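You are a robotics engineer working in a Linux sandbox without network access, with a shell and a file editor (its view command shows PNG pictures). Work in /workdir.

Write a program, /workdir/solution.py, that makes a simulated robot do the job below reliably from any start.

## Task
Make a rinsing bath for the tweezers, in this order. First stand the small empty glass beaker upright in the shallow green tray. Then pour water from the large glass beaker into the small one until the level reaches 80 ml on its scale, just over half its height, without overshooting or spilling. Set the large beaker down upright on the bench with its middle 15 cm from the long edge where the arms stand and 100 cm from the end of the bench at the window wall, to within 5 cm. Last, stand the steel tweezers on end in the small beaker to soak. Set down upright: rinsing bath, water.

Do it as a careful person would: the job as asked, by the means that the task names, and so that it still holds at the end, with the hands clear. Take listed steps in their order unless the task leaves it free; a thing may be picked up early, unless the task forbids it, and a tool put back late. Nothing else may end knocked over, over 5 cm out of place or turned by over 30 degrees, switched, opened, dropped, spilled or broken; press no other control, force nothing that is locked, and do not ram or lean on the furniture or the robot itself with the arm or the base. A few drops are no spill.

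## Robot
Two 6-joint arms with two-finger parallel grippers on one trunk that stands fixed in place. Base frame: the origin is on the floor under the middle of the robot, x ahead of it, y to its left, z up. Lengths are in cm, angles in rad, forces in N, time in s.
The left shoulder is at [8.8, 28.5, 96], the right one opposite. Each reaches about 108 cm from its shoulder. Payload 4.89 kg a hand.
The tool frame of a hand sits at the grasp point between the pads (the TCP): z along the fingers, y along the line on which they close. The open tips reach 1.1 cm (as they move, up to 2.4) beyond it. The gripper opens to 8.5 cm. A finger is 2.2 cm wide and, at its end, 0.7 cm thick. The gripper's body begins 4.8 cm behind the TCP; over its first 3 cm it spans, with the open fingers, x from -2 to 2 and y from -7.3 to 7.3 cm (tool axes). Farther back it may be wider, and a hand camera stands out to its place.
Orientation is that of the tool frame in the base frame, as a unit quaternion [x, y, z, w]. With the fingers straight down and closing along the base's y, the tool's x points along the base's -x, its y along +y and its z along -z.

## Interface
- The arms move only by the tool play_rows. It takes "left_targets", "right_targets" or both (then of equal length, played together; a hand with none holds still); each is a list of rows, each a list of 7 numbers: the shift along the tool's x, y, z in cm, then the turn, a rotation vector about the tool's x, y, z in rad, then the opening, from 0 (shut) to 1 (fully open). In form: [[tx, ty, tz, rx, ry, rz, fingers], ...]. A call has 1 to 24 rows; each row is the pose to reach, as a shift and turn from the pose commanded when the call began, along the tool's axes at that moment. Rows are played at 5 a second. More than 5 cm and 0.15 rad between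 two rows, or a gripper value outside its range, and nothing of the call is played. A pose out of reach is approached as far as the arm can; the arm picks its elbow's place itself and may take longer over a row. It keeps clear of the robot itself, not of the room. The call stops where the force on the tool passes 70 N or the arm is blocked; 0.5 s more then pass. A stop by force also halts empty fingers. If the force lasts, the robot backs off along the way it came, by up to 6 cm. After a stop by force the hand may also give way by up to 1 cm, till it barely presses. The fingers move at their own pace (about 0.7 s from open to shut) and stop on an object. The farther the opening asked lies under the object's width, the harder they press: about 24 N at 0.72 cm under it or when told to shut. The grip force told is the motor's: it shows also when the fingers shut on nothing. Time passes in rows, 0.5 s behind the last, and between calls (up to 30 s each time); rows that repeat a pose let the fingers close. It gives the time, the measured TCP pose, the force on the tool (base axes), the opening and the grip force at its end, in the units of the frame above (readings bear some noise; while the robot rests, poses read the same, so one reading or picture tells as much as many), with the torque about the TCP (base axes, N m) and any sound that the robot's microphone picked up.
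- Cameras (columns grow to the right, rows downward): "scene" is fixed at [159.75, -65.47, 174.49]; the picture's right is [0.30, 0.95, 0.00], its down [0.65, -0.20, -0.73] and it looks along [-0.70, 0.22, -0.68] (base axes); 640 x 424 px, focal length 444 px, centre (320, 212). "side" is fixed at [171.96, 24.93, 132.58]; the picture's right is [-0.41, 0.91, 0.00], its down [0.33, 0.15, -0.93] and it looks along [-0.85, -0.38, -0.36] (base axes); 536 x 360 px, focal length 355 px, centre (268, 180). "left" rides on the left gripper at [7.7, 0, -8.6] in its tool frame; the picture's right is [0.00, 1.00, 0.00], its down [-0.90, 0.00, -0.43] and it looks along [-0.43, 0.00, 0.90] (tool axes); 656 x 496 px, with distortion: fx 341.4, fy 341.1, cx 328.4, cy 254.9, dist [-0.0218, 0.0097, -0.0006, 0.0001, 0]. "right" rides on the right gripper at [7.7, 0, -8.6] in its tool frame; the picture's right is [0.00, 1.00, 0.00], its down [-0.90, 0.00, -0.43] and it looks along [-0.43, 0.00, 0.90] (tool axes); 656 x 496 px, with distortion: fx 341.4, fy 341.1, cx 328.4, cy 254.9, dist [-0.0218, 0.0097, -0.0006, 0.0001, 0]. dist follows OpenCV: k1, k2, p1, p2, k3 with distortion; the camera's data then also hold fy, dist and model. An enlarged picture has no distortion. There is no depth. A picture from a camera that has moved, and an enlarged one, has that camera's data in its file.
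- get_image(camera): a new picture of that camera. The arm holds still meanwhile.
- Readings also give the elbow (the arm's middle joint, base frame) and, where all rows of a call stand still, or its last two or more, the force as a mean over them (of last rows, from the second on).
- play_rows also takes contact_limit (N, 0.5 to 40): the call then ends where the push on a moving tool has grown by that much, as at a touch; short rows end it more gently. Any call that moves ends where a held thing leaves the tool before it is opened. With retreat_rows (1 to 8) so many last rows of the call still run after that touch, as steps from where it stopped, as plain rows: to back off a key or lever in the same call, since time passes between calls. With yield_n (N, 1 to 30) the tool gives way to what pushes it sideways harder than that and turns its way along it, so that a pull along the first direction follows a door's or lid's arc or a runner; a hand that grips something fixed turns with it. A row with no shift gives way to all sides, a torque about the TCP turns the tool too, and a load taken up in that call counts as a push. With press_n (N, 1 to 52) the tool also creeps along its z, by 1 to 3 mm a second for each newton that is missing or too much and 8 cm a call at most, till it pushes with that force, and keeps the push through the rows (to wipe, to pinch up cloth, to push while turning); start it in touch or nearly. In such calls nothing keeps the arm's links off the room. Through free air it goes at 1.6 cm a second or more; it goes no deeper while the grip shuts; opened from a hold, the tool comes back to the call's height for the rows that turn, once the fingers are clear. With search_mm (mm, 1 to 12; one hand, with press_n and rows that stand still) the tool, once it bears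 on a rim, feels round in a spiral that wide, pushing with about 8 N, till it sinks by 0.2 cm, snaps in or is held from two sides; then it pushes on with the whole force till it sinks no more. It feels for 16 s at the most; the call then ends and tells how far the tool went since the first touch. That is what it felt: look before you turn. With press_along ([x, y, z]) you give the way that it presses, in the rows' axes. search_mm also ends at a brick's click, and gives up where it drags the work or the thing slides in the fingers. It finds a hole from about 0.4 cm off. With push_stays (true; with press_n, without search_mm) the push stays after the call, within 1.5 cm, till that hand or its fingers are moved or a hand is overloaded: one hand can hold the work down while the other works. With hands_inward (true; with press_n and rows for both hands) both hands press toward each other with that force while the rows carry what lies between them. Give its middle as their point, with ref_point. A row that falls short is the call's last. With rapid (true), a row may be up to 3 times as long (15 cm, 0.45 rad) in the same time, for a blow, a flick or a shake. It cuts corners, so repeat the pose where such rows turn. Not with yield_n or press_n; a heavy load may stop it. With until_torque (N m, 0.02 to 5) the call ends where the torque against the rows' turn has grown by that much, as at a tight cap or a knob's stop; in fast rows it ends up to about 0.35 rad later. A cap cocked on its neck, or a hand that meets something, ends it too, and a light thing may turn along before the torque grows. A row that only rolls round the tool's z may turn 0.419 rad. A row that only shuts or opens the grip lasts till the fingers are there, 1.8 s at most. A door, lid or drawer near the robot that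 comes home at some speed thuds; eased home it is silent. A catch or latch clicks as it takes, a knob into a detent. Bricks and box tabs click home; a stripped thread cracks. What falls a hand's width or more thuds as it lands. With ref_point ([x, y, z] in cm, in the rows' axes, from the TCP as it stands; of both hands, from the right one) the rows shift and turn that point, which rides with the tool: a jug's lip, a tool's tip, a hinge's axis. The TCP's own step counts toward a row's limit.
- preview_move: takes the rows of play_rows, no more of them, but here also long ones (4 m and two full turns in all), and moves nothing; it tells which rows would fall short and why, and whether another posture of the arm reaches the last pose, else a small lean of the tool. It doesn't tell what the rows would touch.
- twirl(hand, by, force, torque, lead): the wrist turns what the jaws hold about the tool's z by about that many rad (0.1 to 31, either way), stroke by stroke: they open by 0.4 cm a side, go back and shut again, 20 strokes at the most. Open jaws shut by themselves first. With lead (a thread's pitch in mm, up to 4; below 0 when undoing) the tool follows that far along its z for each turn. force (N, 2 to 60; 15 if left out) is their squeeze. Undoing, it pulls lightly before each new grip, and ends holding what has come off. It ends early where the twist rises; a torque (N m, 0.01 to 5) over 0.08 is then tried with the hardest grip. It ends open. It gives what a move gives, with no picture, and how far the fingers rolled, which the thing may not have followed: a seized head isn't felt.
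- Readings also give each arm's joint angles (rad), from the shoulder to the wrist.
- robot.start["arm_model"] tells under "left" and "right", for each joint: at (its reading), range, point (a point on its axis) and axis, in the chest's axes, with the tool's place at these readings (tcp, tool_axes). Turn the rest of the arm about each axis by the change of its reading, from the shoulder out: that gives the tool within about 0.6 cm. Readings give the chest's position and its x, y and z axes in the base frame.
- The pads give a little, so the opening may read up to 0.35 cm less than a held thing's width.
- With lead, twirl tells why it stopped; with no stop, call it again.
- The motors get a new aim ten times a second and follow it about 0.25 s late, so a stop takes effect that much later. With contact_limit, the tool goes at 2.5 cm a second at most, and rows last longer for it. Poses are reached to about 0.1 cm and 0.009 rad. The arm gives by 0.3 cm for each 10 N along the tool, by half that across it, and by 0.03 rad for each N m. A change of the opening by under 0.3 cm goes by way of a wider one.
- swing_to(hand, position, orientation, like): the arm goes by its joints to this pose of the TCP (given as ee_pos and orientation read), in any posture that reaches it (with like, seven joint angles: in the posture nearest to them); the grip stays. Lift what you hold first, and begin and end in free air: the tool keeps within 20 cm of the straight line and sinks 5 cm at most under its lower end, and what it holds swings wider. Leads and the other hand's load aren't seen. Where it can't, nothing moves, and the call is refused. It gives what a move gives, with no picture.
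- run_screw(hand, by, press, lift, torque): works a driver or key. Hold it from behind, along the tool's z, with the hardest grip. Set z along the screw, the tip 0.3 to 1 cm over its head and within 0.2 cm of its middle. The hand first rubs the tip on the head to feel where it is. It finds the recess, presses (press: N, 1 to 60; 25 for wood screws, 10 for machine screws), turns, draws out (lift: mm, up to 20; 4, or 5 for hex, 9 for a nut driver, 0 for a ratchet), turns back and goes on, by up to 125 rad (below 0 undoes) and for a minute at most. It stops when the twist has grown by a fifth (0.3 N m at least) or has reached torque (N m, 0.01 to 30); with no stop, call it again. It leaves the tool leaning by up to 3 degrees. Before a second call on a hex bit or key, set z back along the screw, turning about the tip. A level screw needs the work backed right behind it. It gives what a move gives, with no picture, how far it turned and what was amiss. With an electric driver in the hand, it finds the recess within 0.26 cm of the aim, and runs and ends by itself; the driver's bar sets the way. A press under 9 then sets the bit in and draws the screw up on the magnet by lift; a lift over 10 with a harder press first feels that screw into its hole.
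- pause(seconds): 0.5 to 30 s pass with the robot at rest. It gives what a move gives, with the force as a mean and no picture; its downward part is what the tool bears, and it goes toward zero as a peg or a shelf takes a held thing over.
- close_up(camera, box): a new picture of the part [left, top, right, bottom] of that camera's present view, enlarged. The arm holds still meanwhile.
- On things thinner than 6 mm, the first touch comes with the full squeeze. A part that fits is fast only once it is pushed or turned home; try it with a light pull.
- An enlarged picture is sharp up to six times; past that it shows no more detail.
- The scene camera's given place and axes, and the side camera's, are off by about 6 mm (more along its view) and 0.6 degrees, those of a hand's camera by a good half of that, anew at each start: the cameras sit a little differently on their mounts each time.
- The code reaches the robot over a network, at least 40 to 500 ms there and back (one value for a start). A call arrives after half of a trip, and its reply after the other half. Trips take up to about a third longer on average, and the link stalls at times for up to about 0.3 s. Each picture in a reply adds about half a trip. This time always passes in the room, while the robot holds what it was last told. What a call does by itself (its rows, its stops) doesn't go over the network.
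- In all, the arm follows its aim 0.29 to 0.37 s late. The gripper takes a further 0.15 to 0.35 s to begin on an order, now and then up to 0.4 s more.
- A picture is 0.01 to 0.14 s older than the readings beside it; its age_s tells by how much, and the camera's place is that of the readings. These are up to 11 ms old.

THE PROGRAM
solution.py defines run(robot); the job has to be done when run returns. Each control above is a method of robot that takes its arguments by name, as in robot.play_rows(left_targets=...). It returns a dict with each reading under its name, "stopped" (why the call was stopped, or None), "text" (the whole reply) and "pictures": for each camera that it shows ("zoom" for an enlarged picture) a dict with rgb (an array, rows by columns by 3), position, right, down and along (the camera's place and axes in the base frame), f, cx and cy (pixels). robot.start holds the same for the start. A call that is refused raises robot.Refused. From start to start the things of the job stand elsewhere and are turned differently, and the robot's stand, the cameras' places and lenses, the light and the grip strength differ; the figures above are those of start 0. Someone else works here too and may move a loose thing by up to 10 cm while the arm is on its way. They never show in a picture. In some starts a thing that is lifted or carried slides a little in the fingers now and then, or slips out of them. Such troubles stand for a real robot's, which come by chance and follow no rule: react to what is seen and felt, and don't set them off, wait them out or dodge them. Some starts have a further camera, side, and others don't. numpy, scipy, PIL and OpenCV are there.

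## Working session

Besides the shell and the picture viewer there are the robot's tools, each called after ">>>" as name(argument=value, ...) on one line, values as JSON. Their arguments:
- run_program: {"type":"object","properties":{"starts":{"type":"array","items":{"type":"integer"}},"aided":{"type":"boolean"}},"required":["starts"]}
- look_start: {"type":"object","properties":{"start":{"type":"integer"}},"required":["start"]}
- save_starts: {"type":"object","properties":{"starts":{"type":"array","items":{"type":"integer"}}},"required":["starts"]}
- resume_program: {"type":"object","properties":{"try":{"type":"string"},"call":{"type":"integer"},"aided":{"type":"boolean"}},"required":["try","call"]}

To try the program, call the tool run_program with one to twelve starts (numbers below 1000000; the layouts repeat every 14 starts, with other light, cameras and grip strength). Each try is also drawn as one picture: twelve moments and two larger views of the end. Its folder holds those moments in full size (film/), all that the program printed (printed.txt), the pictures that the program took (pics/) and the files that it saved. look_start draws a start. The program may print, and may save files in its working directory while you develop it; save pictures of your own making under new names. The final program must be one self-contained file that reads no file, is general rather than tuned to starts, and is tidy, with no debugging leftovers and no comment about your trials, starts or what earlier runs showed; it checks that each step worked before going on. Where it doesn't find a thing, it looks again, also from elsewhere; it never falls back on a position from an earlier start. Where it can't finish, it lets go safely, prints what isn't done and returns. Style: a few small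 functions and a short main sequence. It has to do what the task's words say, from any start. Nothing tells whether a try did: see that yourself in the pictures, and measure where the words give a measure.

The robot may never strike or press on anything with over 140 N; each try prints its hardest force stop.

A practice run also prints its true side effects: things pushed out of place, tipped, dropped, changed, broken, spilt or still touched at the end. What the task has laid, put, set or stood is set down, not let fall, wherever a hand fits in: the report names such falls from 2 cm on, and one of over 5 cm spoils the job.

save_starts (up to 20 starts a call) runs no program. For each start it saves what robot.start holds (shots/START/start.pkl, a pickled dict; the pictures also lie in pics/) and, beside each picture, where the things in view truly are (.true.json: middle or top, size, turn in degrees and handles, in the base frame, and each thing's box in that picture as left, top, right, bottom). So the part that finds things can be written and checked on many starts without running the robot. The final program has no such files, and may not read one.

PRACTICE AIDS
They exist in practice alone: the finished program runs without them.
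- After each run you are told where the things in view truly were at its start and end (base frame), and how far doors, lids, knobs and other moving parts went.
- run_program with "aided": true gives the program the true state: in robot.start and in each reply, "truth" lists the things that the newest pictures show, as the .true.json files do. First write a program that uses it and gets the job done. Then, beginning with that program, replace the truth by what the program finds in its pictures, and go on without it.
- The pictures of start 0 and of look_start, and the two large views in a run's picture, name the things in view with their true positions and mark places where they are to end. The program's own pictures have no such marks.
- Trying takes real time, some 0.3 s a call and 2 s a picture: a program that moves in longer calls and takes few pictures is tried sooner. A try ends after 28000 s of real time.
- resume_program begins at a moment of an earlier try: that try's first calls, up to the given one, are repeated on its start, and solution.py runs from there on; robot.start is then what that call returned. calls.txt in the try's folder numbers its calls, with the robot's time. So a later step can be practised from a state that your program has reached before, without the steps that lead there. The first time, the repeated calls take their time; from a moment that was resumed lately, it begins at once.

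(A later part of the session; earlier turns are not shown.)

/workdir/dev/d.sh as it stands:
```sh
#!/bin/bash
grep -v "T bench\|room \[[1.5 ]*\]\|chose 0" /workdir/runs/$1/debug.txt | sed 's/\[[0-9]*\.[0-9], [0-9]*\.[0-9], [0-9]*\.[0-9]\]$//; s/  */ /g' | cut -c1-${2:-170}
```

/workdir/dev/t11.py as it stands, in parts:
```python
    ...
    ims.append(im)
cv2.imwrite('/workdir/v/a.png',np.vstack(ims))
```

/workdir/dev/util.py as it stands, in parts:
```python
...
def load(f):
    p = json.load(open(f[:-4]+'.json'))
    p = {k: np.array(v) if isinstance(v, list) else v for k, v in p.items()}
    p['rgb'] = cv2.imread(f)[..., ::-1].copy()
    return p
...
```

>>> run_program(starts=[100,101,102,103,104,105,106,107,108,109,110,111])

```text
start 100: the program ran to its end; ended at 344 s after 229 calls; force stops 0; side effects: none; picture: runs/015_start100/film.png
truly, at the start (base frame, cm): small rinsing beaker middle [37.8, 19.7, 78.5], turned 115.0 degrees; good cell tray top [40.9, -12.2, 75.2], turned 87.0 degrees; water beaker middle [47.2, 7.6, 79.7], turned 166.0 degrees; bench back strip top [46.0, -60.0, 75.0], turned 90.0 degrees; blue sponge bowl middle [60.2, 32.0, 78.4], turned 90.0 degrees; sliding cell contact middle [71.2, 20.3, 78.5], slid to 0.0 (shut 0.0, open 1.5); good cell tray middle [40.9, -12.2, 76.3], turned 87.0 degrees; sponge middle [47.0, 37.0, 76.6]; iron plug middle [75.5, -24.5, 79.6], turned 90.0 degrees; lithium cell middle [73.0, 28.2, 76.3], turned 180.0 degrees; load test key middle [75.2, 19.0, 77.8], slid to -0.0 (shut 0.0, open 0.3); lithium cell middle [73.0, 30.8, 76.3], turned 180.0 degrees; lithium cell middle [73.0, 33.4, 76.3], turned 180.0 degrees; tweezers leg middle [34.1, -31.8, 75.4], turned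 to -0.0 degrees (shut 0.0, open 5.0); aluminium heat sink middle [64.5, -39.5, 76.4], turned 102.0 degrees; lithium cell middle [73.0, 36.0, 76.3], turned -180.0 degrees
truly, at the end (base frame, cm): small rinsing beaker middle [41.0, -12.2, 78.9], turned 115.0 degrees; good cell tray top [40.9, -12.2, 75.2], turned 87.0 degrees; water beaker middle [48.0, -24.9, 79.7], turned -80.0 degrees; bench back strip top [46.0, -60.0, 75.0], turned 90.0 degrees; steel tweezers middle [41.7, -11.5, 80.8], turned 27.0 degrees; sponge middle [47.0, 37.0, 76.6]; mint pen cup middle [64.5, -50.5, 79.6], turned 90.0 degrees; blue sponge bowl middle [60.2, 32.0, 78.4], turned 90.0 degrees; bench rag middle [45.7, 56.3, 75.3], its own corners [[52.6, 48.8, 75.3], [53.0, 62.8, 75.3], [39.1, 63.5, 75.5], [38.7, 49.6, 75.3]], 100% lying open; glue gun middle [70.7, -66.7, 76.3], turned 82.0 degrees; glue gun trigger middle [70.6, -66.2, 76.3], turned to -0.0 degrees (shut 0.0, open 20.0); lithium cell middle [73.0, 43.8, 76.3], turned -180.0 degrees; lithium cell middle [73.0, 41.2, 76.3], turned 180.0 degrees; lithium cell middle [73.0, 38.6, 76.3], turned -180.0 degrees; lithium cell middle [73.0, 36.0, 76.3], turned -180.0 degrees; untested cell tray middle [73.0, 36.0, 76.1], turned 90.0 degrees
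truly, parts that move: sliding cell contact slides from 0 (shut) to 15 (open) mm: 0 at the start, 0 to 0 on the way, 0 at the end; load test key slides from 0 (shut) to 3 (open) mm: -0 at the start, -0 to -0 on the way, -0 at the end; tweezers leg turns from 0 (shut) to 5 (open) degrees: -0 at the start, -0 to 2.5 on the way, -0 at the end; power strip switch turns from -12 (shut) to 12 (open) degrees: 12 at the start, 12 to 12 on the way, 12 at the end; glue gun trigger turns from 0 (shut) to 20 (open) degrees: -0 at the start, -0 to -0 on the way, -0 at the end
The level stands at 80 ml.
Trying to stand the tweezers in the bath: the tweezers are not in sight.
The rinsing bath is made.

start 101: the program ran to its end; ended at 299 s after 219 calls; force stops 0; side effects: none; picture: runs/015_start101/film.png
truly, at the start (base frame, cm): small rinsing beaker middle [47.4, 20.8, 78.5], turned -84.0 degrees; good cell tray top [59.0, -10.9, 75.2], turned -27.0 degrees; water beaker middle [58.4, 16.9, 79.7], turned -162.0 degrees; bench back strip top [51.0, -60.0, 75.0], turned 90.0 degrees; steel tweezers middle [46.2, -53.4, 75.4], turned 25.0 degrees; blue sponge bowl middle [65.2, 32.0, 78.4], turned 90.0 degrees; good cell tray middle [59.0, -10.9, 76.3], turned -27.0 degrees; sponge middle [52.0, 37.0, 76.6]; sliding cell contact middle [76.2, 20.3, 78.5], slid to 0.0 (shut 0.0, open 1.5); lithium cell middle [78.0, 30.8, 76.3], turned 180.0 degrees; lithium cell middle [78.0, 28.2, 76.3], turned 180.0 degrees; lithium cell middle [78.0, 33.4, 76.3], turned 180.0 degrees; aluminium heat sink middle [69.5, -39.5, 76.4], turned 102.0 degrees; lithium cell middle [78.0, 36.0, 76.3], turned -180.0 degrees; lithium cell middle [78.0, 38.6, 76.3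], turned -180.0 degrees; untested cell tray middle [78.0, 36.0, 76.1], turned 90.0 degrees
truly, at the end (base frame, cm): small rinsing beaker middle [58.8, -10.9, 78.9], turned -85.0 degrees; good cell tray top [59.0, -10.9, 75.2], turned -27.0 degrees; water beaker middle [53.1, -25.0, 79.7], turned -131.0 degrees; bench back strip top [51.0, -60.0, 75.0], turned 90.0 degrees; steel tweezers middle [59.4, -10.3, 80.8], turned 36.0 degrees; sponge middle [52.0, 37.0, 76.6]; bench rag middle [50.7, 56.3, 75.3], its own corners [[57.6, 48.8, 75.3], [58.0, 62.8, 75.3], [44.1, 63.5, 75.5], [43.7, 49.6, 75.3]], 100% lying open; blue sponge bowl middle [65.2, 32.0, 78.4], turned 90.0 degrees; mint pen cup middle [69.5, -50.5, 79.6], turned 90.0 degrees; glue gun middle [75.7, -66.7, 76.3], turned 82.0 degrees; glue gun trigger middle [75.6, -66.2, 76.3], turned to -0.0 degrees (shut 0.0, open 20.0); lithium cell middle [78.0, 43.8, 76.3], turned -180.0 degrees; lithium cell middle [78.0, 41.2, 76.3], turned 180.0 degrees; lithium cell middle [78.0, 38.6, 76.3], turned -180.0 degrees; lithium cell middle [78.0, 36.0, 76.3], turned -180.0 degrees; untested cell tray middle [78.0, 36.0, 76.1], turned 90.0 degrees
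truly, parts that move: sliding cell contact slides from 0 (shut) to 15 (open) mm: 0 at the start, 0 to 0 on the way, 0 at the end; tweezers leg turns from 0 (shut) to 5 (open) degrees: -0 at the start, -0 to 3.8 on the way, -0 at the end; glue gun trigger turns from 0 (shut) to 20 (open) degrees: -0 at the start, -0 to -0 on the way, -0 at the end; load test key slides from 0 (shut) to 3 (open) mm: -0 at the start, -0 to -0 on the way, -0 at the end; power strip switch turns from -12 (shut) to 12 (open) degrees: 12 at the start, 12 to 12 on the way, 12 at the end
Trying to stand the small beaker in the tray: the small beaker is not where it was seen.
The level stands at 79 ml.
The rinsing bath is made.

start 102: the program ran to its end; ended at 344 s after 202 calls; force stops 0; side effects: none; picture: runs/015_start102/film.png
truly, at the start (base frame, cm): small rinsing beaker middle [50.0, 15.2, 78.5], turned 177.0 degrees; good cell tray top [40.8, -6.1, 75.2], turned 108.0 degrees; water beaker middle [42.1, 6.1, 79.7], turned 7.0 degrees; bench back strip top [46.0, -60.0, 75.0], turned 90.0 degrees; steel tweezers middle [46.6, -51.6, 75.4], turned 27.0 degrees; blue sponge bowl middle [60.2, 32.0, 78.4], turned 90.0 degrees; sliding cell contact middle [71.2, 20.3, 78.5], slid to 0.0 (shut 0.0, open 1.5); aluminium heat sink middle [64.5, -39.5, 76.4], turned 102.0 degrees; iron plug middle [75.5, -24.5, 79.6], turned 90.0 degrees; mint pen cup middle [64.5, -50.5, 79.6], turned 90.0 degrees; sponge middle [47.0, 37.0, 76.6]; load test key middle [75.2, 19.0, 77.8], slid to -0.0 (shut 0.0, open 0.3); brown scrap bowl middle [79.0, -36.5, 76.4], turned 90.0 degrees; cell tester middle [73.2, 15.8, 77.1], turned 90.0 degrees; lithium cell middle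 [73.0, 28.2, 76.3], turned -180.0 degrees; lithium cell middle [73.0, 30.8, 76.3], turned -180.0 degrees
truly, at the end (base frame, cm): small rinsing beaker middle [40.9, -5.8, 78.9], turned 147.0 degrees; good cell tray top [40.8, -6.1, 75.2], turned 108.0 degrees; water beaker middle [48.0, -24.8, 79.7], turned -91.0 degrees; bench back strip top [46.0, -60.0, 75.0], turned 90.0 degrees; steel tweezers middle [41.3, -4.9, 80.8], turned 41.0 degrees; sponge middle [47.0, 37.0, 76.6]; mint pen cup middle [64.5, -50.5, 79.6], turned 90.0 degrees; blue sponge bowl middle [60.2, 32.0, 78.4], turned 90.0 degrees; glue gun middle [70.8, -66.6, 76.3], turned 82.0 degrees; glue gun trigger middle [70.6, -66.2, 76.3], turned to -0.0 degrees (shut 0.0, open 20.0); lithium cell middle [73.0, 43.8, 76.3], turned -180.0 degrees; lithium cell middle [73.0, 41.2, 76.3], turned -180.0 degrees; lithium cell middle [73.0, 38.6, 76.3], turned -180.0 degrees; lithium cell middle [73.0, 36.0, 76.3], turned -180.0 degrees; untested cell tray middle [73.0, 36.0, 76.1], turned 90.0 degrees; lithium cell middle [73.0, 33.4, 76.3], turned -180.0 degrees
truly, parts that move: sliding cell contact slides from 0 (shut) to 15 (open) mm: 0 at the start, 0 to 0 on the way, 0 at the end; load test key slides from 0 (shut) to 3 (open) mm: -0 at the start, -0 to -0 on the way, -0 at the end; tweezers leg turns from 0 (shut) to 5 (open) degrees: -0 at the start, -0 to 2.3 on the way, -0 at the end; glue gun trigger turns from 0 (shut) to 20 (open) degrees: -0 at the start, -0 to -0 on the way, -0 at the end; power strip switch turns from -12 (shut) to 12 (open) degrees: 12 at the start, 12 to 12 on the way, 12 at the end
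The level stands at 79 ml.
The rinsing bath is made.

start 103: the program ran to its end; ended at 325 s after 200 calls; force stops 0; side effects: none; picture: runs/015_start103/film.png
truly, at the start (base frame, cm): small rinsing beaker middle [42.1, 18.3, 78.5], turned -105.0 degrees; good cell tray top [50.4, -7.5, 75.2], turned -62.0 degrees; water beaker middle [52.7, 12.1, 79.7], turned 2.0 degrees; bench back strip top [51.0, -65.0, 75.0], turned 90.0 degrees; steel tweezers middle [45.4, -61.4, 75.4], turned -77.0 degrees; good cell tray middle [50.4, -7.5, 76.3], turned -62.0 degrees; blue sponge bowl middle [65.2, 27.0, 78.4], turned 90.0 degrees; sponge middle [52.0, 32.0, 76.6]; iron plug middle [80.5, -29.5, 79.6], turned 90.0 degrees; sliding cell contact middle [76.2, 15.3, 78.5], slid to 0.0 (shut 0.0, open 1.5); aluminium heat sink middle [69.5, -44.5, 76.4], turned 102.0 degrees; load test key middle [80.2, 14.0, 77.8], slid to -0.0 (shut 0.0, open 0.3); power strip switch middle [80.5, -10.0, 78.5], turned to 12.0 degrees (shut -12.0, open 12.0); cell tester middle [78.2, 10.7, 77.1], turned 90.0 degrees; lithium cell middle [78.0, 23.2, 76.3], turned 180.0 degrees; lithium cell middle [78.0, 25.8, 76.3], turned 180.0 degrees
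truly, at the end (base frame, cm): small rinsing beaker middle [50.3, -7.3, 78.9], turned -105.0 degrees; good cell tray top [50.4, -7.5, 75.2], turned -62.0 degrees; water beaker middle [53.1, -30.1, 79.7], turned -118.0 degrees; bench back strip top [51.0, -65.0, 75.0], turned 90.0 degrees; steel tweezers middle [50.7, -6.5, 80.8], turned 44.0 degrees; bench rag middle [50.7, 51.3, 75.3], its own corners [[57.6, 43.8, 75.3], [58.0, 57.8, 75.3], [44.1, 58.5, 75.5], [43.7, 44.6, 75.3]], 100% lying open; sponge middle [52.0, 32.0, 76.6]; mint pen cup middle [69.5, -55.5, 79.6], turned 90.0 degrees; blue sponge bowl middle [65.2, 27.0, 78.4], turned 90.0 degrees; glue gun middle [75.7, -71.7, 76.3], turned 82.0 degrees; aluminium heat sink middle [69.5, -44.5, 76.4], turned 102.0 degrees; glue gun trigger middle [75.6, -71.2, 76.3], turned to -0.0 degrees (shut 0.0, open 20.0); lithium cell middle [78.0, 38.8, 76.3], turned -180.0 degrees; lithium cell middle [78.0, 36.2, 76.3], turned 180.0 degrees; lithium cell middle [78.0, 33.6, 76.3], turned -180.0 degrees; lithium cell middle [78.0, 31.0, 76.3], turned -180.0 degrees
truly, parts that move: sliding cell contact slides from 0 (shut) to 15 (open) mm: 0 at the start, 0 to 0 on the way, 0 at the end; load test key slides from 0 (shut) to 3 (open) mm: -0 at the start, -0 to -0 on the way, -0 at the end; power strip switch turns from -12 (shut) to 12 (open) degrees: 12 at the start, 12 to 12 on the way, 12 at the end; tweezers leg turns from 0 (shut) to 5 (open) degrees: -0 at the start, -0 to 1.8 on the way, -0 at the end; glue gun trigger turns from 0 (shut) to 20 (open) degrees: -0 at the start, -0 to -0 on the way, -0 at the end
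The level stands at 80 ml.
The rinsing bath is made.

start 104: the program ran to its end; ended at 455 s after 306 calls; force stops 0; side effects: none; picture: runs/015_start104/film.png
truly, at the start (base frame, cm): small rinsing beaker middle [35.8, 21.2, 78.5], turned -97.0 degrees; good cell tray top [37.7, -14.5, 75.2], turned 18.0 degrees; water beaker middle [46.1, 13.2, 79.7], turned 90.0 degrees; bench back strip top [46.0, -65.0, 75.0], turned 90.0 degrees; steel tweezers middle [38.3, -51.9, 75.4], turned 29.0 degrees; aluminium heat sink middle [64.5, -44.5, 76.4], turned 102.0 degrees; iron plug middle [75.5, -29.5, 79.6], turned 90.0 degrees; mint pen cup middle [64.5, -55.5, 79.6], turned 90.0 degrees; brown scrap bowl middle [79.0, -41.5, 76.4], turned 90.0 degrees; blue sponge bowl middle [60.2, 27.0, 78.4], turned 90.0 degrees; sliding cell contact middle [71.2, 15.3, 78.5], slid to 0.0 (shut 0.0, open 1.5); load test key middle [75.2, 14.0, 77.8], slid to -0.0 (shut 0.0, open 0.3); power strip switch middle [75.5, -10.0, 78.5], turned to 12.0 degrees (shut -12.0, open 12.0); sponge middle [47.0, 32.0, 76.6]; cell tester middle [73.2, 10.8, 77.1], turned 90.0 degrees; good cell tray middle [37.7, -14.5, 76.3], turned 18.0 degrees
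truly, at the end (base frame, cm): small rinsing beaker middle [37.7, -14.3, 78.9], turned -105.0 degrees; good cell tray top [37.7, -14.5, 75.2], turned 18.0 degrees; water beaker middle [48.1, -29.9, 79.7], turned -115.0 degrees; bench back strip top [46.0, -65.0, 75.0], turned 90.0 degrees; steel tweezers middle [38.1, -13.5, 80.8], turned 40.0 degrees; mint pen cup middle [64.5, -55.5, 79.6], turned 90.0 degrees; bench rag middle [45.6, 51.3, 75.3], its own corners [[52.6, 43.8, 75.3], [52.9, 57.8, 75.3], [39.1, 58.6, 75.5], [38.7, 44.6, 75.3]], 100% lying open; sponge middle [47.0, 32.0, 76.6]; blue sponge bowl middle [60.2, 27.0, 78.4], turned 90.0 degrees; glue gun middle [70.8, -71.6, 76.3], turned 82.0 degrees; glue gun trigger middle [70.6, -71.2, 76.3], turned to -0.0 degrees (shut 0.0, open 20.0); aluminium heat sink middle [64.5, -44.5, 76.4], turned 102.0 degrees; lithium cell middle [73.0, 38.8, 76.3], turned -180.0 degrees; lithium cell middle [73.0, 36.2, 76.3], turned -180.0 degrees; lithium cell middle [73.0, 33.6, 76.3], turned -180.0 degrees; lithium cell middle [73.0, 31.0, 76.3], turned -180.0 degrees
truly, parts that move: sliding cell contact slides from 0 (shut) to 15 (open) mm: 0 at the start, 0 to 0 on the way, 0 at the end; load test key slides from 0 (shut) to 3 (open) mm: -0 at the start, -0 to -0 on the way, -0 at the end; power strip switch turns from -12 (shut) to 12 (open) degrees: 12 at the start, 12 to 12 on the way, 12 at the end; tweezers leg turns from 0 (shut) to 5 (open) degrees: -0 at the start, -0 to 2.5 on the way, -0 at the end; glue gun trigger turns from 0 (shut) to 20 (open) degrees: -0 at the start, -0 to -0 on the way, -0 at the end
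Trying to stand the small beaker in the tray: the small beaker has slid in the fingers.
Trying to stand the small beaker in the tray: the small beaker is not where it was seen.
Trying to stand the small beaker in the tray: the small beaker does not stand squarely.
The level stands at 78 ml.
The rinsing bath is made.

start 105: the program ran to its end; ended at 322 s after 204 calls; force stops 0; side effects: none; picture: runs/015_start105/film.png
truly, at the start (base frame, cm): small rinsing beaker middle [35.0, 21.5, 78.5], turned 55.0 degrees; good cell tray top [51.3, -5.8, 75.2], turned 133.0 degrees; water beaker middle [53.4, 13.9, 79.7], turned 70.0 degrees; bench back strip top [41.0, -60.0, 75.0], turned 90.0 degrees; steel tweezers middle [43.2, -48.4, 75.4], turned 72.0 degrees; iron plug middle [70.5, -24.5, 79.6], turned 90.0 degrees; sliding cell contact middle [66.2, 20.3, 78.5], slid to 0.0 (shut 0.0, open 1.5); good cell tray middle [51.3, -5.8, 76.3], turned 133.0 degrees; blue sponge bowl middle [55.2, 32.0, 78.4], turned 90.0 degrees; aluminium heat sink middle [59.5, -39.5, 76.4], turned 102.0 degrees; load test key middle [70.2, 19.0, 77.8], slid to -0.0 (shut 0.0, open 0.3); cell tester middle [68.2, 15.7, 77.1], turned 90.0 degrees; power strip switch middle [70.5, -5.0, 78.5], turned to 12.0 degrees (shut -12.0, open 12.0); lithium cell middle [68.0, 28.2, 76.3], turned 180.0 degrees; lithium cell middle [68.0, 30.8, 76.3], turned 180.0 degrees; lithium cell middle [68.0, 33.4, 76.3], turned 180.0 degrees
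truly, at the end (base frame, cm): small rinsing beaker middle [51.3, -6.1, 78.9], turned 55.0 degrees; good cell tray top [51.3, -5.8, 75.2], turned 133.0 degrees; water beaker middle [42.9, -24.4, 79.7], turned -72.0 degrees; bench back strip top [41.0, -60.0, 75.0], turned 90.0 degrees; steel tweezers middle [51.7, -5.0, 80.8], turned 46.0 degrees; mint pen cup middle [59.5, -50.5, 79.6], turned 90.0 degrees; blue sponge bowl middle [55.2, 32.0, 78.4], turned 90.0 degrees; sponge middle [42.0, 37.0, 76.6]; glue gun middle [65.7, -66.7, 76.3], turned 82.0 degrees; glue gun trigger middle [65.6, -66.2, 76.3], turned to -0.0 degrees (shut 0.0, open 20.0); lithium cell middle [68.0, 38.6, 76.3], turned -180.0 degrees; bench rag middle [40.7, 56.3, 75.3], its own corners [[47.6, 48.8, 75.3], [48.0, 62.8, 75.3], [34.1, 63.5, 75.5], [33.7, 49.6, 75.3]], 100% lying open; lithium cell middle [68.0, 36.0, 76.3], turned -180.0 degrees; untested cell tray middle [68.0, 36.0, 76.1], turned 90.0 degrees; lithium cell middle [68.0, 30.8, 76.3], turned 180.0 degrees; aluminium heat sink middle [59.5, -39.5, 76.4], turned 102.0 degrees
truly, parts that move: sliding cell contact slides from 0 (shut) to 15 (open) mm: 0 at the start, 0 to 0 on the way, 0 at the end; load test key slides from 0 (shut) to 3 (open) mm: -0 at the start, -0 to -0 on the way, -0 at the end; power strip switch turns from -12 (shut) to 12 (open) degrees: 12 at the start, 12 to 12 on the way, 12 at the end; tweezers leg turns from 0 (shut) to 5 (open) degrees: -0 at the start, -0 to 1.2 on the way, -0 at the end; glue gun trigger turns from 0 (shut) to 20 (open) degrees: -0 at the start, -0 to -0 on the way, -0 at the end
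The level stands at 78 ml.
The rinsing bath is made.

start 106: the program ran to its end; ended at 393 s after 257 calls; force stops 0; side effects: none; picture: runs/015_start106/film.png
truly, at the start (base frame, cm): small rinsing beaker middle [39.7, 25.3, 78.5], turned 29.0 degrees; good cell tray top [41.6, -1.4, 75.2], turned -57.0 degrees; water beaker middle [54.8, 17.8, 79.7], turned 74.0 degrees; bench back strip top [46.0, -60.0, 75.0], turned 90.0 degrees; steel tweezers middle [39.7, -43.6, 75.4], turned -61.0 degrees; blue sponge bowl middle [60.2, 32.0, 78.4], turned 90.0 degrees; sliding cell contact middle [71.2, 20.3, 78.5], slid to 0.0 (shut 0.0, open 1.5); lithium cell middle [73.0, 33.4, 76.3], turned 180.0 degrees; lithium cell middle [73.0, 30.8, 76.3], turned 180.0 degrees; lithium cell middle [73.0, 36.0, 76.3], turned -180.0 degrees; lithium cell middle [73.0, 28.2, 76.3], turned 180.0 degrees; lithium cell middle [73.0, 38.6, 76.3], turned -180.0 degrees; untested cell tray middle [73.0, 36.0, 76.1], turned 90.0 degrees; iron plug middle [75.5, -24.5, 79.6], turned 90.0 degrees; lithium cell middle [73.0, 41.2, 76.3], turned 180.0 degrees; load test key middle [75.2, 19.0, 77.8], slid to -0.0 (shut 0.0, open 0.3)
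truly, at the end (base frame, cm): small rinsing beaker middle [41.3, -1.4, 78.9], turned 40.0 degrees; good cell tray top [41.6, -1.4, 75.2], turned -57.0 degrees; water beaker middle [48.0, -24.8, 79.7], turned -82.0 degrees; bench back strip top [46.0, -60.0, 75.0], turned 90.0 degrees; steel tweezers middle [41.9, -0.5, 80.8], turned 43.0 degrees; sponge middle [47.0, 37.0, 76.6]; mint pen cup middle [64.5, -50.5, 79.6], turned 90.0 degrees; blue sponge bowl middle [60.2, 32.0, 78.4], turned 90.0 degrees; bench rag middle [45.7, 56.3, 75.3], its own corners [[52.6, 48.8, 75.3], [53.0, 62.8, 75.3], [39.1, 63.5, 75.5], [38.7, 49.6, 75.3]], 100% lying open; glue gun middle [70.7, -66.7, 76.3], turned 82.0 degrees; glue gun trigger middle [70.6, -66.2, 76.3], turned to -0.0 degrees (shut 0.0, open 20.0); lithium cell middle [73.0, 43.8, 76.3], turned -180.0 degrees; lithium cell middle [73.0, 41.2, 76.3], turned 180.0 degrees; lithium cell middle [73.0, 38.6, 76.3], turned -180.0 degrees; lithium cell middle [73.0, 36.0, 76.3], turned -180.0 degrees; untested cell tray middle [73.0, 36.0, 76.1], turned 90.0 degrees
truly, parts that move: sliding cell contact slides from 0 (shut) to 15 (open) mm: 0 at the start, 0 to 0 on the way, 0 at the end; load test key slides from 0 (shut) to 3 (open) mm: -0 at the start, -0 to -0 on the way, -0 at the end; power strip switch turns from -12 (shut) to 12 (open) degrees: 12 at the start, 12 to 12 on the way, 12 at the end; tweezers leg turns from 0 (shut) to 5 (open) degrees: -0 at the start, -0 to 1.8 on the way, -0 at the end; glue gun trigger turns from 0 (shut) to 20 (open) degrees: -0 at the start, -0 to -0 on the way, -0 at the end
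Trying to stand the small beaker in the tray: the small beaker is not where it was seen.
Trying to stand the small beaker in the tray: the small beaker has slid in the fingers.
The level stands at 80 ml.
The rinsing bath is made.

start 107: the program ran to its end; ended at 310 s after 192 calls; force stops 0; side effects: none; picture: runs/015_start107/film.png
truly, at the start (base frame, cm): small rinsing beaker middle [49.1, 18.7, 78.5], turned 147.0 degrees; good cell tray top [32.8, -7.0, 75.2], turned 122.0 degrees; water beaker middle [44.4, 9.0, 79.7], turned 179.0 degrees; bench back strip top [41.0, -55.0, 75.0], turned 90.0 degrees; steel tweezers middle [34.6, -25.6, 75.4], turned -83.0 degrees; iron plug middle [70.5, -19.5, 79.6], turned 90.0 degrees; sliding cell contact middle [66.2, 25.3, 78.5], slid to 0.0 (shut 0.0, open 1.5); blue sponge bowl middle [55.2, 37.0, 78.4], turned 90.0 degrees; aluminium heat sink middle [59.5, -34.5, 76.4], turned 102.0 degrees; load test key middle [70.2, 24.0, 77.8], slid to -0.0 (shut 0.0, open 0.3); cell tester middle [68.2, 20.8, 77.1], turned 90.0 degrees; lithium cell middle [68.0, 33.2, 76.3], turned -180.0 degrees; tweezers leg middle [34.3, -26.9, 75.4], turned to -0.0 degrees (shut 0.0, open 5.0); sponge middle [42.0, 42.0, 76.6]; lithium cell middle [68.0, 35.8, 76.3], turned -180.0 degrees; mint pen cup middle [59.5, -45.5, 79.6], turned 90.0 degrees
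truly, at the end (base frame, cm): small rinsing beaker middle [33.1, -7.1, 78.9], turned 147.0 degrees; good cell tray top [32.8, -7.0, 75.2], turned 122.0 degrees; water beaker middle [43.0, -20.0, 79.7], turned -91.0 degrees; bench back strip top [41.0, -55.0, 75.0], turned 90.0 degrees; steel tweezers middle [33.4, -6.2, 80.8], turned 41.0 degrees; blue sponge bowl middle [55.2, 37.0, 78.4], turned 90.0 degrees; sponge middle [42.0, 42.0, 76.6]; glue gun middle [65.8, -61.6, 76.3], turned 82.0 degrees; mint pen cup middle [59.5, -45.5, 79.6], turned 90.0 degrees; glue gun trigger middle [65.6, -61.2, 76.3], turned to -0.0 degrees (shut 0.0, open 20.0); lithium cell middle [68.0, 43.6, 76.3], turned -180.0 degrees; lithium cell middle [68.0, 46.2, 76.3], turned -180.0 degrees; lithium cell middle [68.0, 41.0, 76.3], turned -180.0 degrees; lithium cell middle [68.0, 48.8, 76.3], turned -180.0 degrees; lithium cell middle [68.0, 38.4, 76.3], turned -180.0 degrees; untested cell tray middle [68.0, 41.0, 76.1], turned 90.0 degrees
truly, parts that move: sliding cell contact slides from 0 (shut) to 15 (open) mm: 0 at the start, 0 to 0 on the way, 0 at the end; load test key slides from 0 (shut) to 3 (open) mm: -0 at the start, -0 to -0 on the way, -0 at the end; tweezers leg turns from 0 (shut) to 5 (open) degrees: -0 at the start, -0 to 1.7 on the way, -0 at the end; power strip switch turns from -12 (shut) to 12 (open) degrees: 12 at the start, 12 to 12 on the way, 12 at the end; glue gun trigger turns from 0 (shut) to 20 (open) degrees: -0 at the start, -0 to -0 on the way, -0 at the end
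The level stands at 81 ml.
The rinsing bath is made.

start 108: the program ran to its end; ended at 351 s after 218 calls; force stops 0; side effects: none; picture: runs/015_start108/film.png
truly, at the start (base frame, cm): small rinsing beaker middle [43.1, 23.5, 78.5], turned 45.0 degrees; good cell tray top [43.8, -4.7, 75.2], turned 34.0 degrees; water beaker middle [46.9, 10.8, 79.7], turned -148.0 degrees; bench back strip top [51.0, -60.0, 75.0], turned 90.0 degrees; steel tweezers middle [61.9, -35.3, 75.4], turned 101.0 degrees; sponge middle [52.0, 37.0, 76.6]; blue sponge bowl middle [65.2, 32.0, 78.4], turned 90.0 degrees; sliding cell contact middle [76.2, 20.3, 78.5], slid to 0.0 (shut 0.0, open 1.5); lithium cell middle [78.0, 28.2, 76.3], turned 180.0 degrees; lithium cell middle [78.0, 30.8, 76.3], turned 180.0 degrees; load test key middle [80.2, 19.0, 77.8], slid to -0.0 (shut 0.0, open 0.3); cell tester middle [78.2, 15.7, 77.1], turned 90.0 degrees; lithium cell middle [78.0, 33.4, 76.3], turned 180.0 degrees; good cell tray middle [43.8, -4.7, 76.3], turned 34.0 degrees; lithium cell middle [78.0, 36.0, 76.3], turned -180.0 degrees; untested cell tray middle [78.0, 36.0, 76.1], turned 90.0 degrees
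truly, at the end (base frame, cm): small rinsing beaker middle [43.9, -4.6, 78.9], turned 42.0 degrees; good cell tray top [43.8, -4.7, 75.2], turned 34.0 degrees; water beaker middle [53.1, -24.7, 79.7], turned -92.0 degrees; bench back strip top [51.0, -60.0, 75.0], turned 90.0 degrees; steel tweezers middle [44.5, -3.7, 80.8], turned 38.0 degrees; sponge middle [52.0, 37.0, 76.6]; bench rag middle [50.7, 56.3, 75.3], its own corners [[57.6, 48.8, 75.3], [58.0, 62.8, 75.3], [44.1, 63.5, 75.5], [43.7, 49.6, 75.3]], 100% lying open; blue sponge bowl middle [65.2, 32.0, 78.4], turned 90.0 degrees; mint pen cup middle [69.5, -50.5, 79.6], turned 90.0 degrees; glue gun middle [75.7, -66.7, 76.3], turned 82.0 degrees; glue gun trigger middle [75.6, -66.2, 76.3], turned to -0.0 degrees (shut 0.0, open 20.0); lithium cell middle [78.0, 36.0, 76.3], turned -180.0 degrees; aluminium heat sink middle [69.5, -39.5, 76.4], turned 102.0 degrees; untested cell tray middle [78.0, 36.0, 76.1], turned 90.0 degrees; lithium cell middle [78.0, 33.4, 76.3], turned 180.0 degrees; lithium cell middle [78.0, 30.8, 76.3], turned 180.0 degrees
truly, parts that move: sliding cell contact slides from 0 (shut) to 15 (open) mm: 0 at the start, 0 to 0 on the way, 0 at the end; load test key slides from 0 (shut) to 3 (open) mm: -0 at the start, -0 to -0 on the way, -0 at the end; tweezers leg turns from 0 (shut) to 5 (open) degrees: -0 at the start, -0 to 4.8 on the way, -0 at the end; glue gun trigger turns from 0 (shut) to 20 (open) degrees: -0 at the start, -0 to -0 on the way, -0 at the end; power strip switch turns from -12 (shut) to 12 (open) degrees: 12 at the start, 12 to 12 on the way, 12 at the end
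Trying to stand the small beaker in the tray: the small beaker is not where it was seen.
The level stands at 79 ml.
The rinsing bath is made.

start 109: the program ran to its end; ended at 331 s after 197 calls; force stops 0; side effects: none; picture: runs/015_start109/film.png
truly, at the start (base frame, cm): small rinsing beaker middle [32.1, 19.6, 78.5], turned -1.0 degrees; good cell tray top [41.2, -6.5, 75.2], turned 54.0 degrees; water beaker middle [36.0, 10.3, 79.7], turned 131.0 degrees; bench back strip top [41.0, -60.0, 75.0], turned 90.0 degrees; steel tweezers middle [41.3, -54.9, 75.4], turned -72.0 degrees; sliding cell contact middle [66.2, 20.3, 78.5], slid to 0.0 (shut 0.0, open 1.5); load test key middle [70.2, 19.0, 77.8], slid to -0.0 (shut 0.0, open 0.3); cell tester middle [68.2, 15.7, 77.1], turned 90.0 degrees; blue sponge bowl middle [55.2, 32.0, 78.4], turned 90.0 degrees; lithium cell middle [68.0, 28.2, 76.3], turned 180.0 degrees; lithium cell middle [68.0, 30.8, 76.3], turned 180.0 degrees; power strip switch middle [70.5, -5.0, 78.5], turned to 12.0 degrees (shut -12.0, open 12.0); iron plug middle [70.5, -24.5, 79.6], turned 90.0 degrees; lithium cell middle [68.0, 33.4, 76.3], turned 180.0 degrees; good cell tray middle [41.2, -6.5, 76.3], turned 54.0 degrees; aluminium heat sink middle [59.5, -39.5, 76.4], turned 102.0 degrees
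truly, at the end (base frame, cm): small rinsing beaker middle [41.0, -6.5, 78.9], turned -30.0 degrees; good cell tray top [41.2, -6.5, 75.2], turned 54.0 degrees; water beaker middle [43.1, -24.8, 79.7], turned -89.0 degrees; bench back strip top [41.0, -60.0, 75.0], turned 90.0 degrees; steel tweezers middle [41.7, -5.8, 80.8], turned 40.0 degrees; mint pen cup middle [59.5, -50.5, 79.6], turned 90.0 degrees; blue sponge bowl middle [55.2, 32.0, 78.4], turned 90.0 degrees; sponge middle [42.0, 37.0, 76.6]; glue gun middle [65.7, -66.7, 76.3], turned 82.0 degrees; glue gun trigger middle [65.6, -66.2, 76.3], turned to -0.0 degrees (shut 0.0, open 20.0); lithium cell middle [68.0, 43.8, 76.3], turned -180.0 degrees; lithium cell middle [68.0, 41.2, 76.3], turned 180.0 degrees; lithium cell middle [68.0, 38.6, 76.3], turned -180.0 degrees; bench rag middle [40.7, 56.3, 75.3], its own corners [[47.6, 48.8, 75.3], [48.0, 62.8, 75.3], [34.1, 63.5, 75.5], [33.7, 49.6, 75.3]], 100% lying open; lithium cell middle [68.0, 36.0, 76.3], turned -180.0 degrees; untested cell tray middle [68.0, 36.0, 76.1], turned 90.0 degrees
truly, parts that move: sliding cell contact slides from 0 (shut) to 15 (open) mm: 0 at the start, 0 to 0 on the way, 0 at the end; load test key slides from 0 (shut) to 3 (open) mm: -0 at the start, -0 to -0 on the way, -0 at the end; power strip switch turns from -12 (shut) to 12 (open) degrees: 12 at the start, 12 to 12 on the way, 12 at the end; tweezers leg turns from 0 (shut) to 5 (open) degrees: -0 at the start, -0 to 3.5 on the way, -0 at the end; glue gun trigger turns from 0 (shut) to 20 (open) degrees: -0 at the start, -0 to -0 on the way, -0 at the end
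The level stands at 78 ml.
The rinsing bath is made.

start 110: the program ran to its end; ended at 272 s after 196 calls; force stops 0; side effects: none; picture: runs/015_start110/film.png
truly, at the start (base frame, cm): small rinsing beaker middle [53.1, 23.6, 78.5], turned 5.0 degrees; good cell tray top [48.5, -4.3, 75.2], turned 43.0 degrees; water beaker middle [62.5, 13.5, 79.7], turned -51.0 degrees; bench back strip top [51.0, -60.0, 75.0], turned 90.0 degrees; steel tweezers middle [49.4, -41.6, 75.4], turned 27.0 degrees; aluminium heat sink middle [69.5, -39.5, 76.4], turned 102.0 degrees; iron plug middle [80.5, -24.5, 79.6], turned 90.0 degrees; blue sponge bowl middle [65.2, 32.0, 78.4], turned 90.0 degrees; sponge middle [52.0, 37.0, 76.6]; mint pen cup middle [69.5, -50.5, 79.6], turned 90.0 degrees; brown scrap bowl middle [84.0, -36.5, 76.4], turned 90.0 degrees; tweezers leg middle [50.7, -41.5, 75.4], turned to -0.0 degrees (shut 0.0, open 5.0); sliding cell contact middle [76.2, 20.3, 78.5], slid to 0.0 (shut 0.0, open 1.5); lithium cell middle [78.0, 28.2, 76.3], turned -180.0 degrees; lithium cell middle [78.0, 30.8, 76.3], turned -180.0 degrees; lithium cell middle [78.0, 33.4, 76.3], turned -180.0 degrees
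truly, at the end (base frame, cm): small rinsing beaker middle [48.5, -4.4, 78.9], turned 5.0 degrees; good cell tray top [48.5, -4.3, 75.2], turned 43.0 degrees; water beaker middle [53.0, -24.9, 79.7], turned -91.0 degrees; bench back strip top [51.0, -60.0, 75.0], turned 90.0 degrees; steel tweezers middle [49.2, -3.6, 80.8], turned 41.0 degrees; sponge middle [52.0, 37.0, 76.6]; bench rag middle [50.6, 56.3, 75.3], its own corners [[57.6, 48.8, 75.3], [57.9, 62.8, 75.3], [44.1, 63.6, 75.5], [43.7, 49.6, 75.3]], 100% lying open; blue sponge bowl middle [65.2, 32.0, 78.4], turned 90.0 degrees; mint pen cup middle [69.5, -50.5, 79.6], turned 90.0 degrees; glue gun middle [75.8, -66.6, 76.3], turned 82.0 degrees; glue gun trigger middle [75.6, -66.2, 76.3], turned to -0.0 degrees (shut 0.0, open 20.0); aluminium heat sink middle [69.5, -39.5, 76.4], turned 102.0 degrees; untested cell tray middle [78.0, 36.0, 76.1], turned 90.0 degrees; lithium cell middle [78.0, 33.4, 76.3], turned -180.0 degrees; lithium cell middle [78.0, 30.8, 76.3], turned -180.0 degrees
truly, parts that move: tweezers leg turns from 0 (shut) to 5 (open) degrees: -0 at the start, -0 to 2.5 on the way, -0 at the end; sliding cell contact slides from 0 (shut) to 15 (open) mm: 0 at the start, 0 to 0 on the way, 0 at the end; power strip switch turns from -12 (shut) to 12 (open) degrees: 12 at the start, 12 to 12 on the way, 12 at the end; glue gun trigger turns from 0 (shut) to 20 (open) degrees: -0 at the start, -0 to -0 on the way, -0 at the end; load test key slides from 0 (shut) to 3 (open) mm: -0 at the start, -0 to -0 on the way, -0 at the end
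The level stands at 80 ml.
The rinsing bath is made.

start 111: the program ran to its end; ended at 329 s after 221 calls; force stops 0; side effects: none; picture: runs/015_start111/film.png
truly, at the start (base frame, cm): small rinsing beaker middle [43.1, 19.9, 78.5], turned -11.0 degrees; good cell tray top [42.7, -12.7, 75.2], turned -73.0 degrees; water beaker middle [43.0, 8.9, 79.7], turned 82.0 degrees; bench back strip top [46.0, -65.0, 75.0], turned 90.0 degrees; steel tweezers middle [43.8, -38.7, 75.4], turned 162.0 degrees; blue sponge bowl middle [60.2, 27.0, 78.4], turned 90.0 degrees; sponge middle [47.0, 32.0, 76.6]; sliding cell contact middle [71.2, 15.3, 78.5], slid to 0.0 (shut 0.0, open 1.5); lithium cell middle [73.0, 23.2, 76.3], turned 180.0 degrees; lithium cell middle [73.0, 25.8, 76.3], turned 180.0 degrees; lithium cell middle [73.0, 28.4, 76.3], turned 180.0 degrees; lithium cell middle [73.0, 31.0, 76.3], turned -180.0 degrees; good cell tray middle [42.7, -12.7, 76.3], turned -73.0 degrees; load test key middle [75.2, 14.0, 77.8], slid to -0.0 (shut 0.0, open 0.3); lithium cell middle [73.0, 33.6, 76.3], turned -180.0 degrees; untested cell tray middle [73.0, 31.0, 76.1], turned 90.0 degrees
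truly, at the end (base frame, cm): small rinsing beaker middle [42.5, -12.7, 78.9], turned -41.0 degrees; good cell tray top [42.7, -12.7, 75.2], turned -73.0 degrees; water beaker middle [48.0, -30.2, 79.7], turned -118.0 degrees; bench back strip top [46.0, -65.0, 75.0], turned 90.0 degrees; steel tweezers middle [43.1, -11.9, 80.8], turned 39.0 degrees; mint pen cup middle [64.5, -55.5, 79.6], turned 90.0 degrees; bench rag middle [45.7, 51.3, 75.3], its own corners [[52.6, 43.8, 75.3], [53.0, 57.8, 75.3], [39.1, 58.5, 75.5], [38.7, 44.6, 75.3]], 100% lying open; sponge middle [47.0, 32.0, 76.6]; blue sponge bowl middle [60.2, 27.0, 78.4], turned 90.0 degrees; glue gun middle [70.7, -71.7, 76.3], turned 82.0 degrees; glue gun trigger middle [70.6, -71.2, 76.3], turned to -0.0 degrees (shut 0.0, open 20.0); aluminium heat sink middle [64.5, -44.5, 76.4], turned 102.0 degrees; lithium cell middle [73.0, 38.8, 76.3], turned -180.0 degrees; lithium cell middle [73.0, 36.2, 76.3], turned 180.0 degrees; lithium cell middle [73.0, 33.6, 76.3], turned -180.0 degrees; lithium cell middle [73.0, 31.0, 76.3], turned -180.0 degrees
truly, parts that move: sliding cell contact slides from 0 (shut) to 15 (open) mm: 0 at the start, 0 to 0 on the way, 0 at the end; load test key slides from 0 (shut) to 3 (open) mm: -0 at the start, -0 to -0 on the way, -0 at the end; tweezers leg turns from 0 (shut) to 5 (open) degrees: -0 at the start, -0 to 4.8 on the way, -0 at the end; power strip switch turns from -12 (shut) to 12 (open) degrees: 12 at the start, 12 to 12 on the way, 12 at the end; glue gun trigger turns from 0 (shut) to 20 (open) degrees: -0 at the start, -0 to -0 on the way, -0 at the end
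The level stands at 80 ml.
The rinsing bath is made.
```

```bash
cd /workdir; cp dev/main.py dev/main_015.py; dev/d.sh 015_start104 140 | sed -n '5,42p'; for i in 100 101 102 103 104 105 106 107 108 109 110 111; do echo -n "$i: "; grep -h "portion" runs/015_start$i/debug.txt | awk '{printf "%s->%s ", $4,$6}'; grep -h " level" runs/015_start$i/debug.txt | tail -2 | awk '{printf "| %s (%s) ", $4,$5}'; grep -h "SLID" runs/015_start$i/debug.txt | wc -l; done
python3 - <<'E'
import pickle,cv2,numpy as np
ims=[]
for i in range(100,112):
    P=pickle.load(open(f'/workdir/runs/015_start{i}/pics.pkl','rb')); im=P[-1]['pic']['rgb'][::-1,::-1,::-1]
    h,w=im.shape[:2]; im=cv2.resize(im[int(h*.3):,int(w*.28):int(w*.72)],(250,300),interpolation=cv2.INTER_AREA).copy(); cv2.putText(im,str(i),(3,14),0,0.5,(0,255,255),1); ims.append(im)
cv2.imwrite('/workdir/v/a.png',np.vstack([np.hstack(ims[:6]),np.hstack(ims[6:])]))
E
```

```text
 40 39.8 find small beaker [35.7 20.9] 0.56 next 0.22
 40 39.8 tray [ 37.75 -14.38 0.32] 0.97 0.37
 45 47.4 measure small beaker [35.75 21. ] [0.05 0.1 ] 0.86
 45 47.4 spout 84.0 0.7 0.28
 50 57.6 measure small beaker [35.65 21. ] [-0.1 0. ] 0.78
 53 62.8 hold left [0.05 0. 0.05] -1.72 0.71 unmoved 0.72 gap 8.52
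 56 68.7 hold left [ 0.05 0.1 -1.75] 0.0 0.58 unmoved 0.39 SLID gap 5.61
 56 68.7 SETBACK the small beaker has slid in the fingers
 59 77.7 stopped stopped in row 9 (left hand): the force on the tool changed by as much as was asked; the c
 75 95.2 find large beaker [45.9 13.5] 0.61 next 0.31
 75 95.2 find small beaker [35.7 20.7] 0.51 next 0.23
 75 95.2 tray [ 37.69 -14.44 0.32] 0.97 0.37
 79 101.0 measure small beaker [35.7 20.75] [0. 0.05] 0.83
 79 101.0 spout 82.0 0.69 0.31
 84 111.1 measure small beaker [36.1 20.8] [0.4 0.05] 0.17
 84 111.1 SETBACK the small beaker is not where it was seen
 99 125.9 find large beaker [46.1 13.5] 0.62 next 0.33
 99 125.9 find small beaker [41.1 20.5] 0.49 next 0.3
 99 125.9 tray [46.44 32.93 -0.21] 0.5 0.23
103 131.3 measure small beaker [41.5 20.6] [0.4 0.1] 0.85
103 131.3 spout 84.0 0.67 0.31
103 131.3 room [ 1.5 1.5 1.5 -0.8 -0.8 1.5 1.5 -0.8 -0.8 1.5]
108 140.4 measure small beaker [41.4 20.6] [-0.1 0. ] 0.76
111 145.4 hold left [0.1 0.05 0.05] -0.86 0.79 unmoved 0.78 gap 8.51
114 151.4 hold left [ 0.1 0.05 -0.05] -0.57 0.81 unmoved 0.8 gap 5.53
118 155.8 tray [46.69 33.81 1.42] 0.42 0.24
119 155.8 hold left [ 0.05 0.05 -0. ] -0.86 0.82 unmoved 0.82 gap 5.53
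122 164.7 stopped stopped in row 24 (left hand): the force on the tool changed by as much as was asked; the 
123 164.7 hold left [-0.05 0.05 0.05] -1.15 0.81 unmoved 0.81 gap 5.54
123 164.7 set down True 2.68
123 164.7 SETBACK the small beaker does not stand squarely
129 180.8 stopped stopped in row 9 (left hand): the force on the tool changed by as much as was asked; the c
145 199.4 find large beaker [46. 13.5] 0.68 next 0.23
145 199.4 find small beaker [41.4 20.3] 0.38 next 0.21
145 199.4 tray [ 37.63 -14.5 0.32] 0.96 0.35
149 205.4 measure small beaker [41.6 20.6] [0.2 0.3] 0.87
149 205.4 spout 78.0 0.6 0.25
149 205.4 room [ 1. 1. 1.5 -1.1 -1.1 1.5 1.5 -0.7 -0.7 1.5]
100: 67.49->73.0 68.61->79.75 | 78.5 (0.75) | 79.0 (0.75) 0
101: 67.61->54.75 72.46->79.0 | 78.5 (0.88) | 78.5 (0.89) 1
102: 64.81->57.5 69.09->77.0 69.4->79.5 | 79.5 (0.91) | 79.5 (0.91) 0
103: 64.57->56.0 69.16->80.25 | 80.0 (0.81) | 80.0 (0.81) 0
104: 66.5->63.5 69.56->78.25 | 78.0 (0.57) | 78.0 (0.59) 1
105: 66.13->53.5 69.09->72.25 70.37->77.5 | 78.0 (0.81) | 77.5 (0.81) 0
106: 66.38->60.5 70.05->80.0 | 79.0 (0.91) | 79.0 (0.91) 1
107: 67.36->69.5 69.2->81.0 | 81.0 (0.85) | 80.5 (0.85) 0
108: 67.49->71.0 69.02->79.0 | 79.5 (0.93) | 79.5 (0.94) 0
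109: 66.5->68.25 68.59->78.5 | 78.0 (0.93) | 77.5 (0.92) 0
110: 65.77->60.75 69.39->80.0 | 79.5 (0.89) | 79.5 (0.89) 0
111: 66.38->65.5 69.03->79.75 | 79.5 (0.78) | 79.5 (0.78) 0
```

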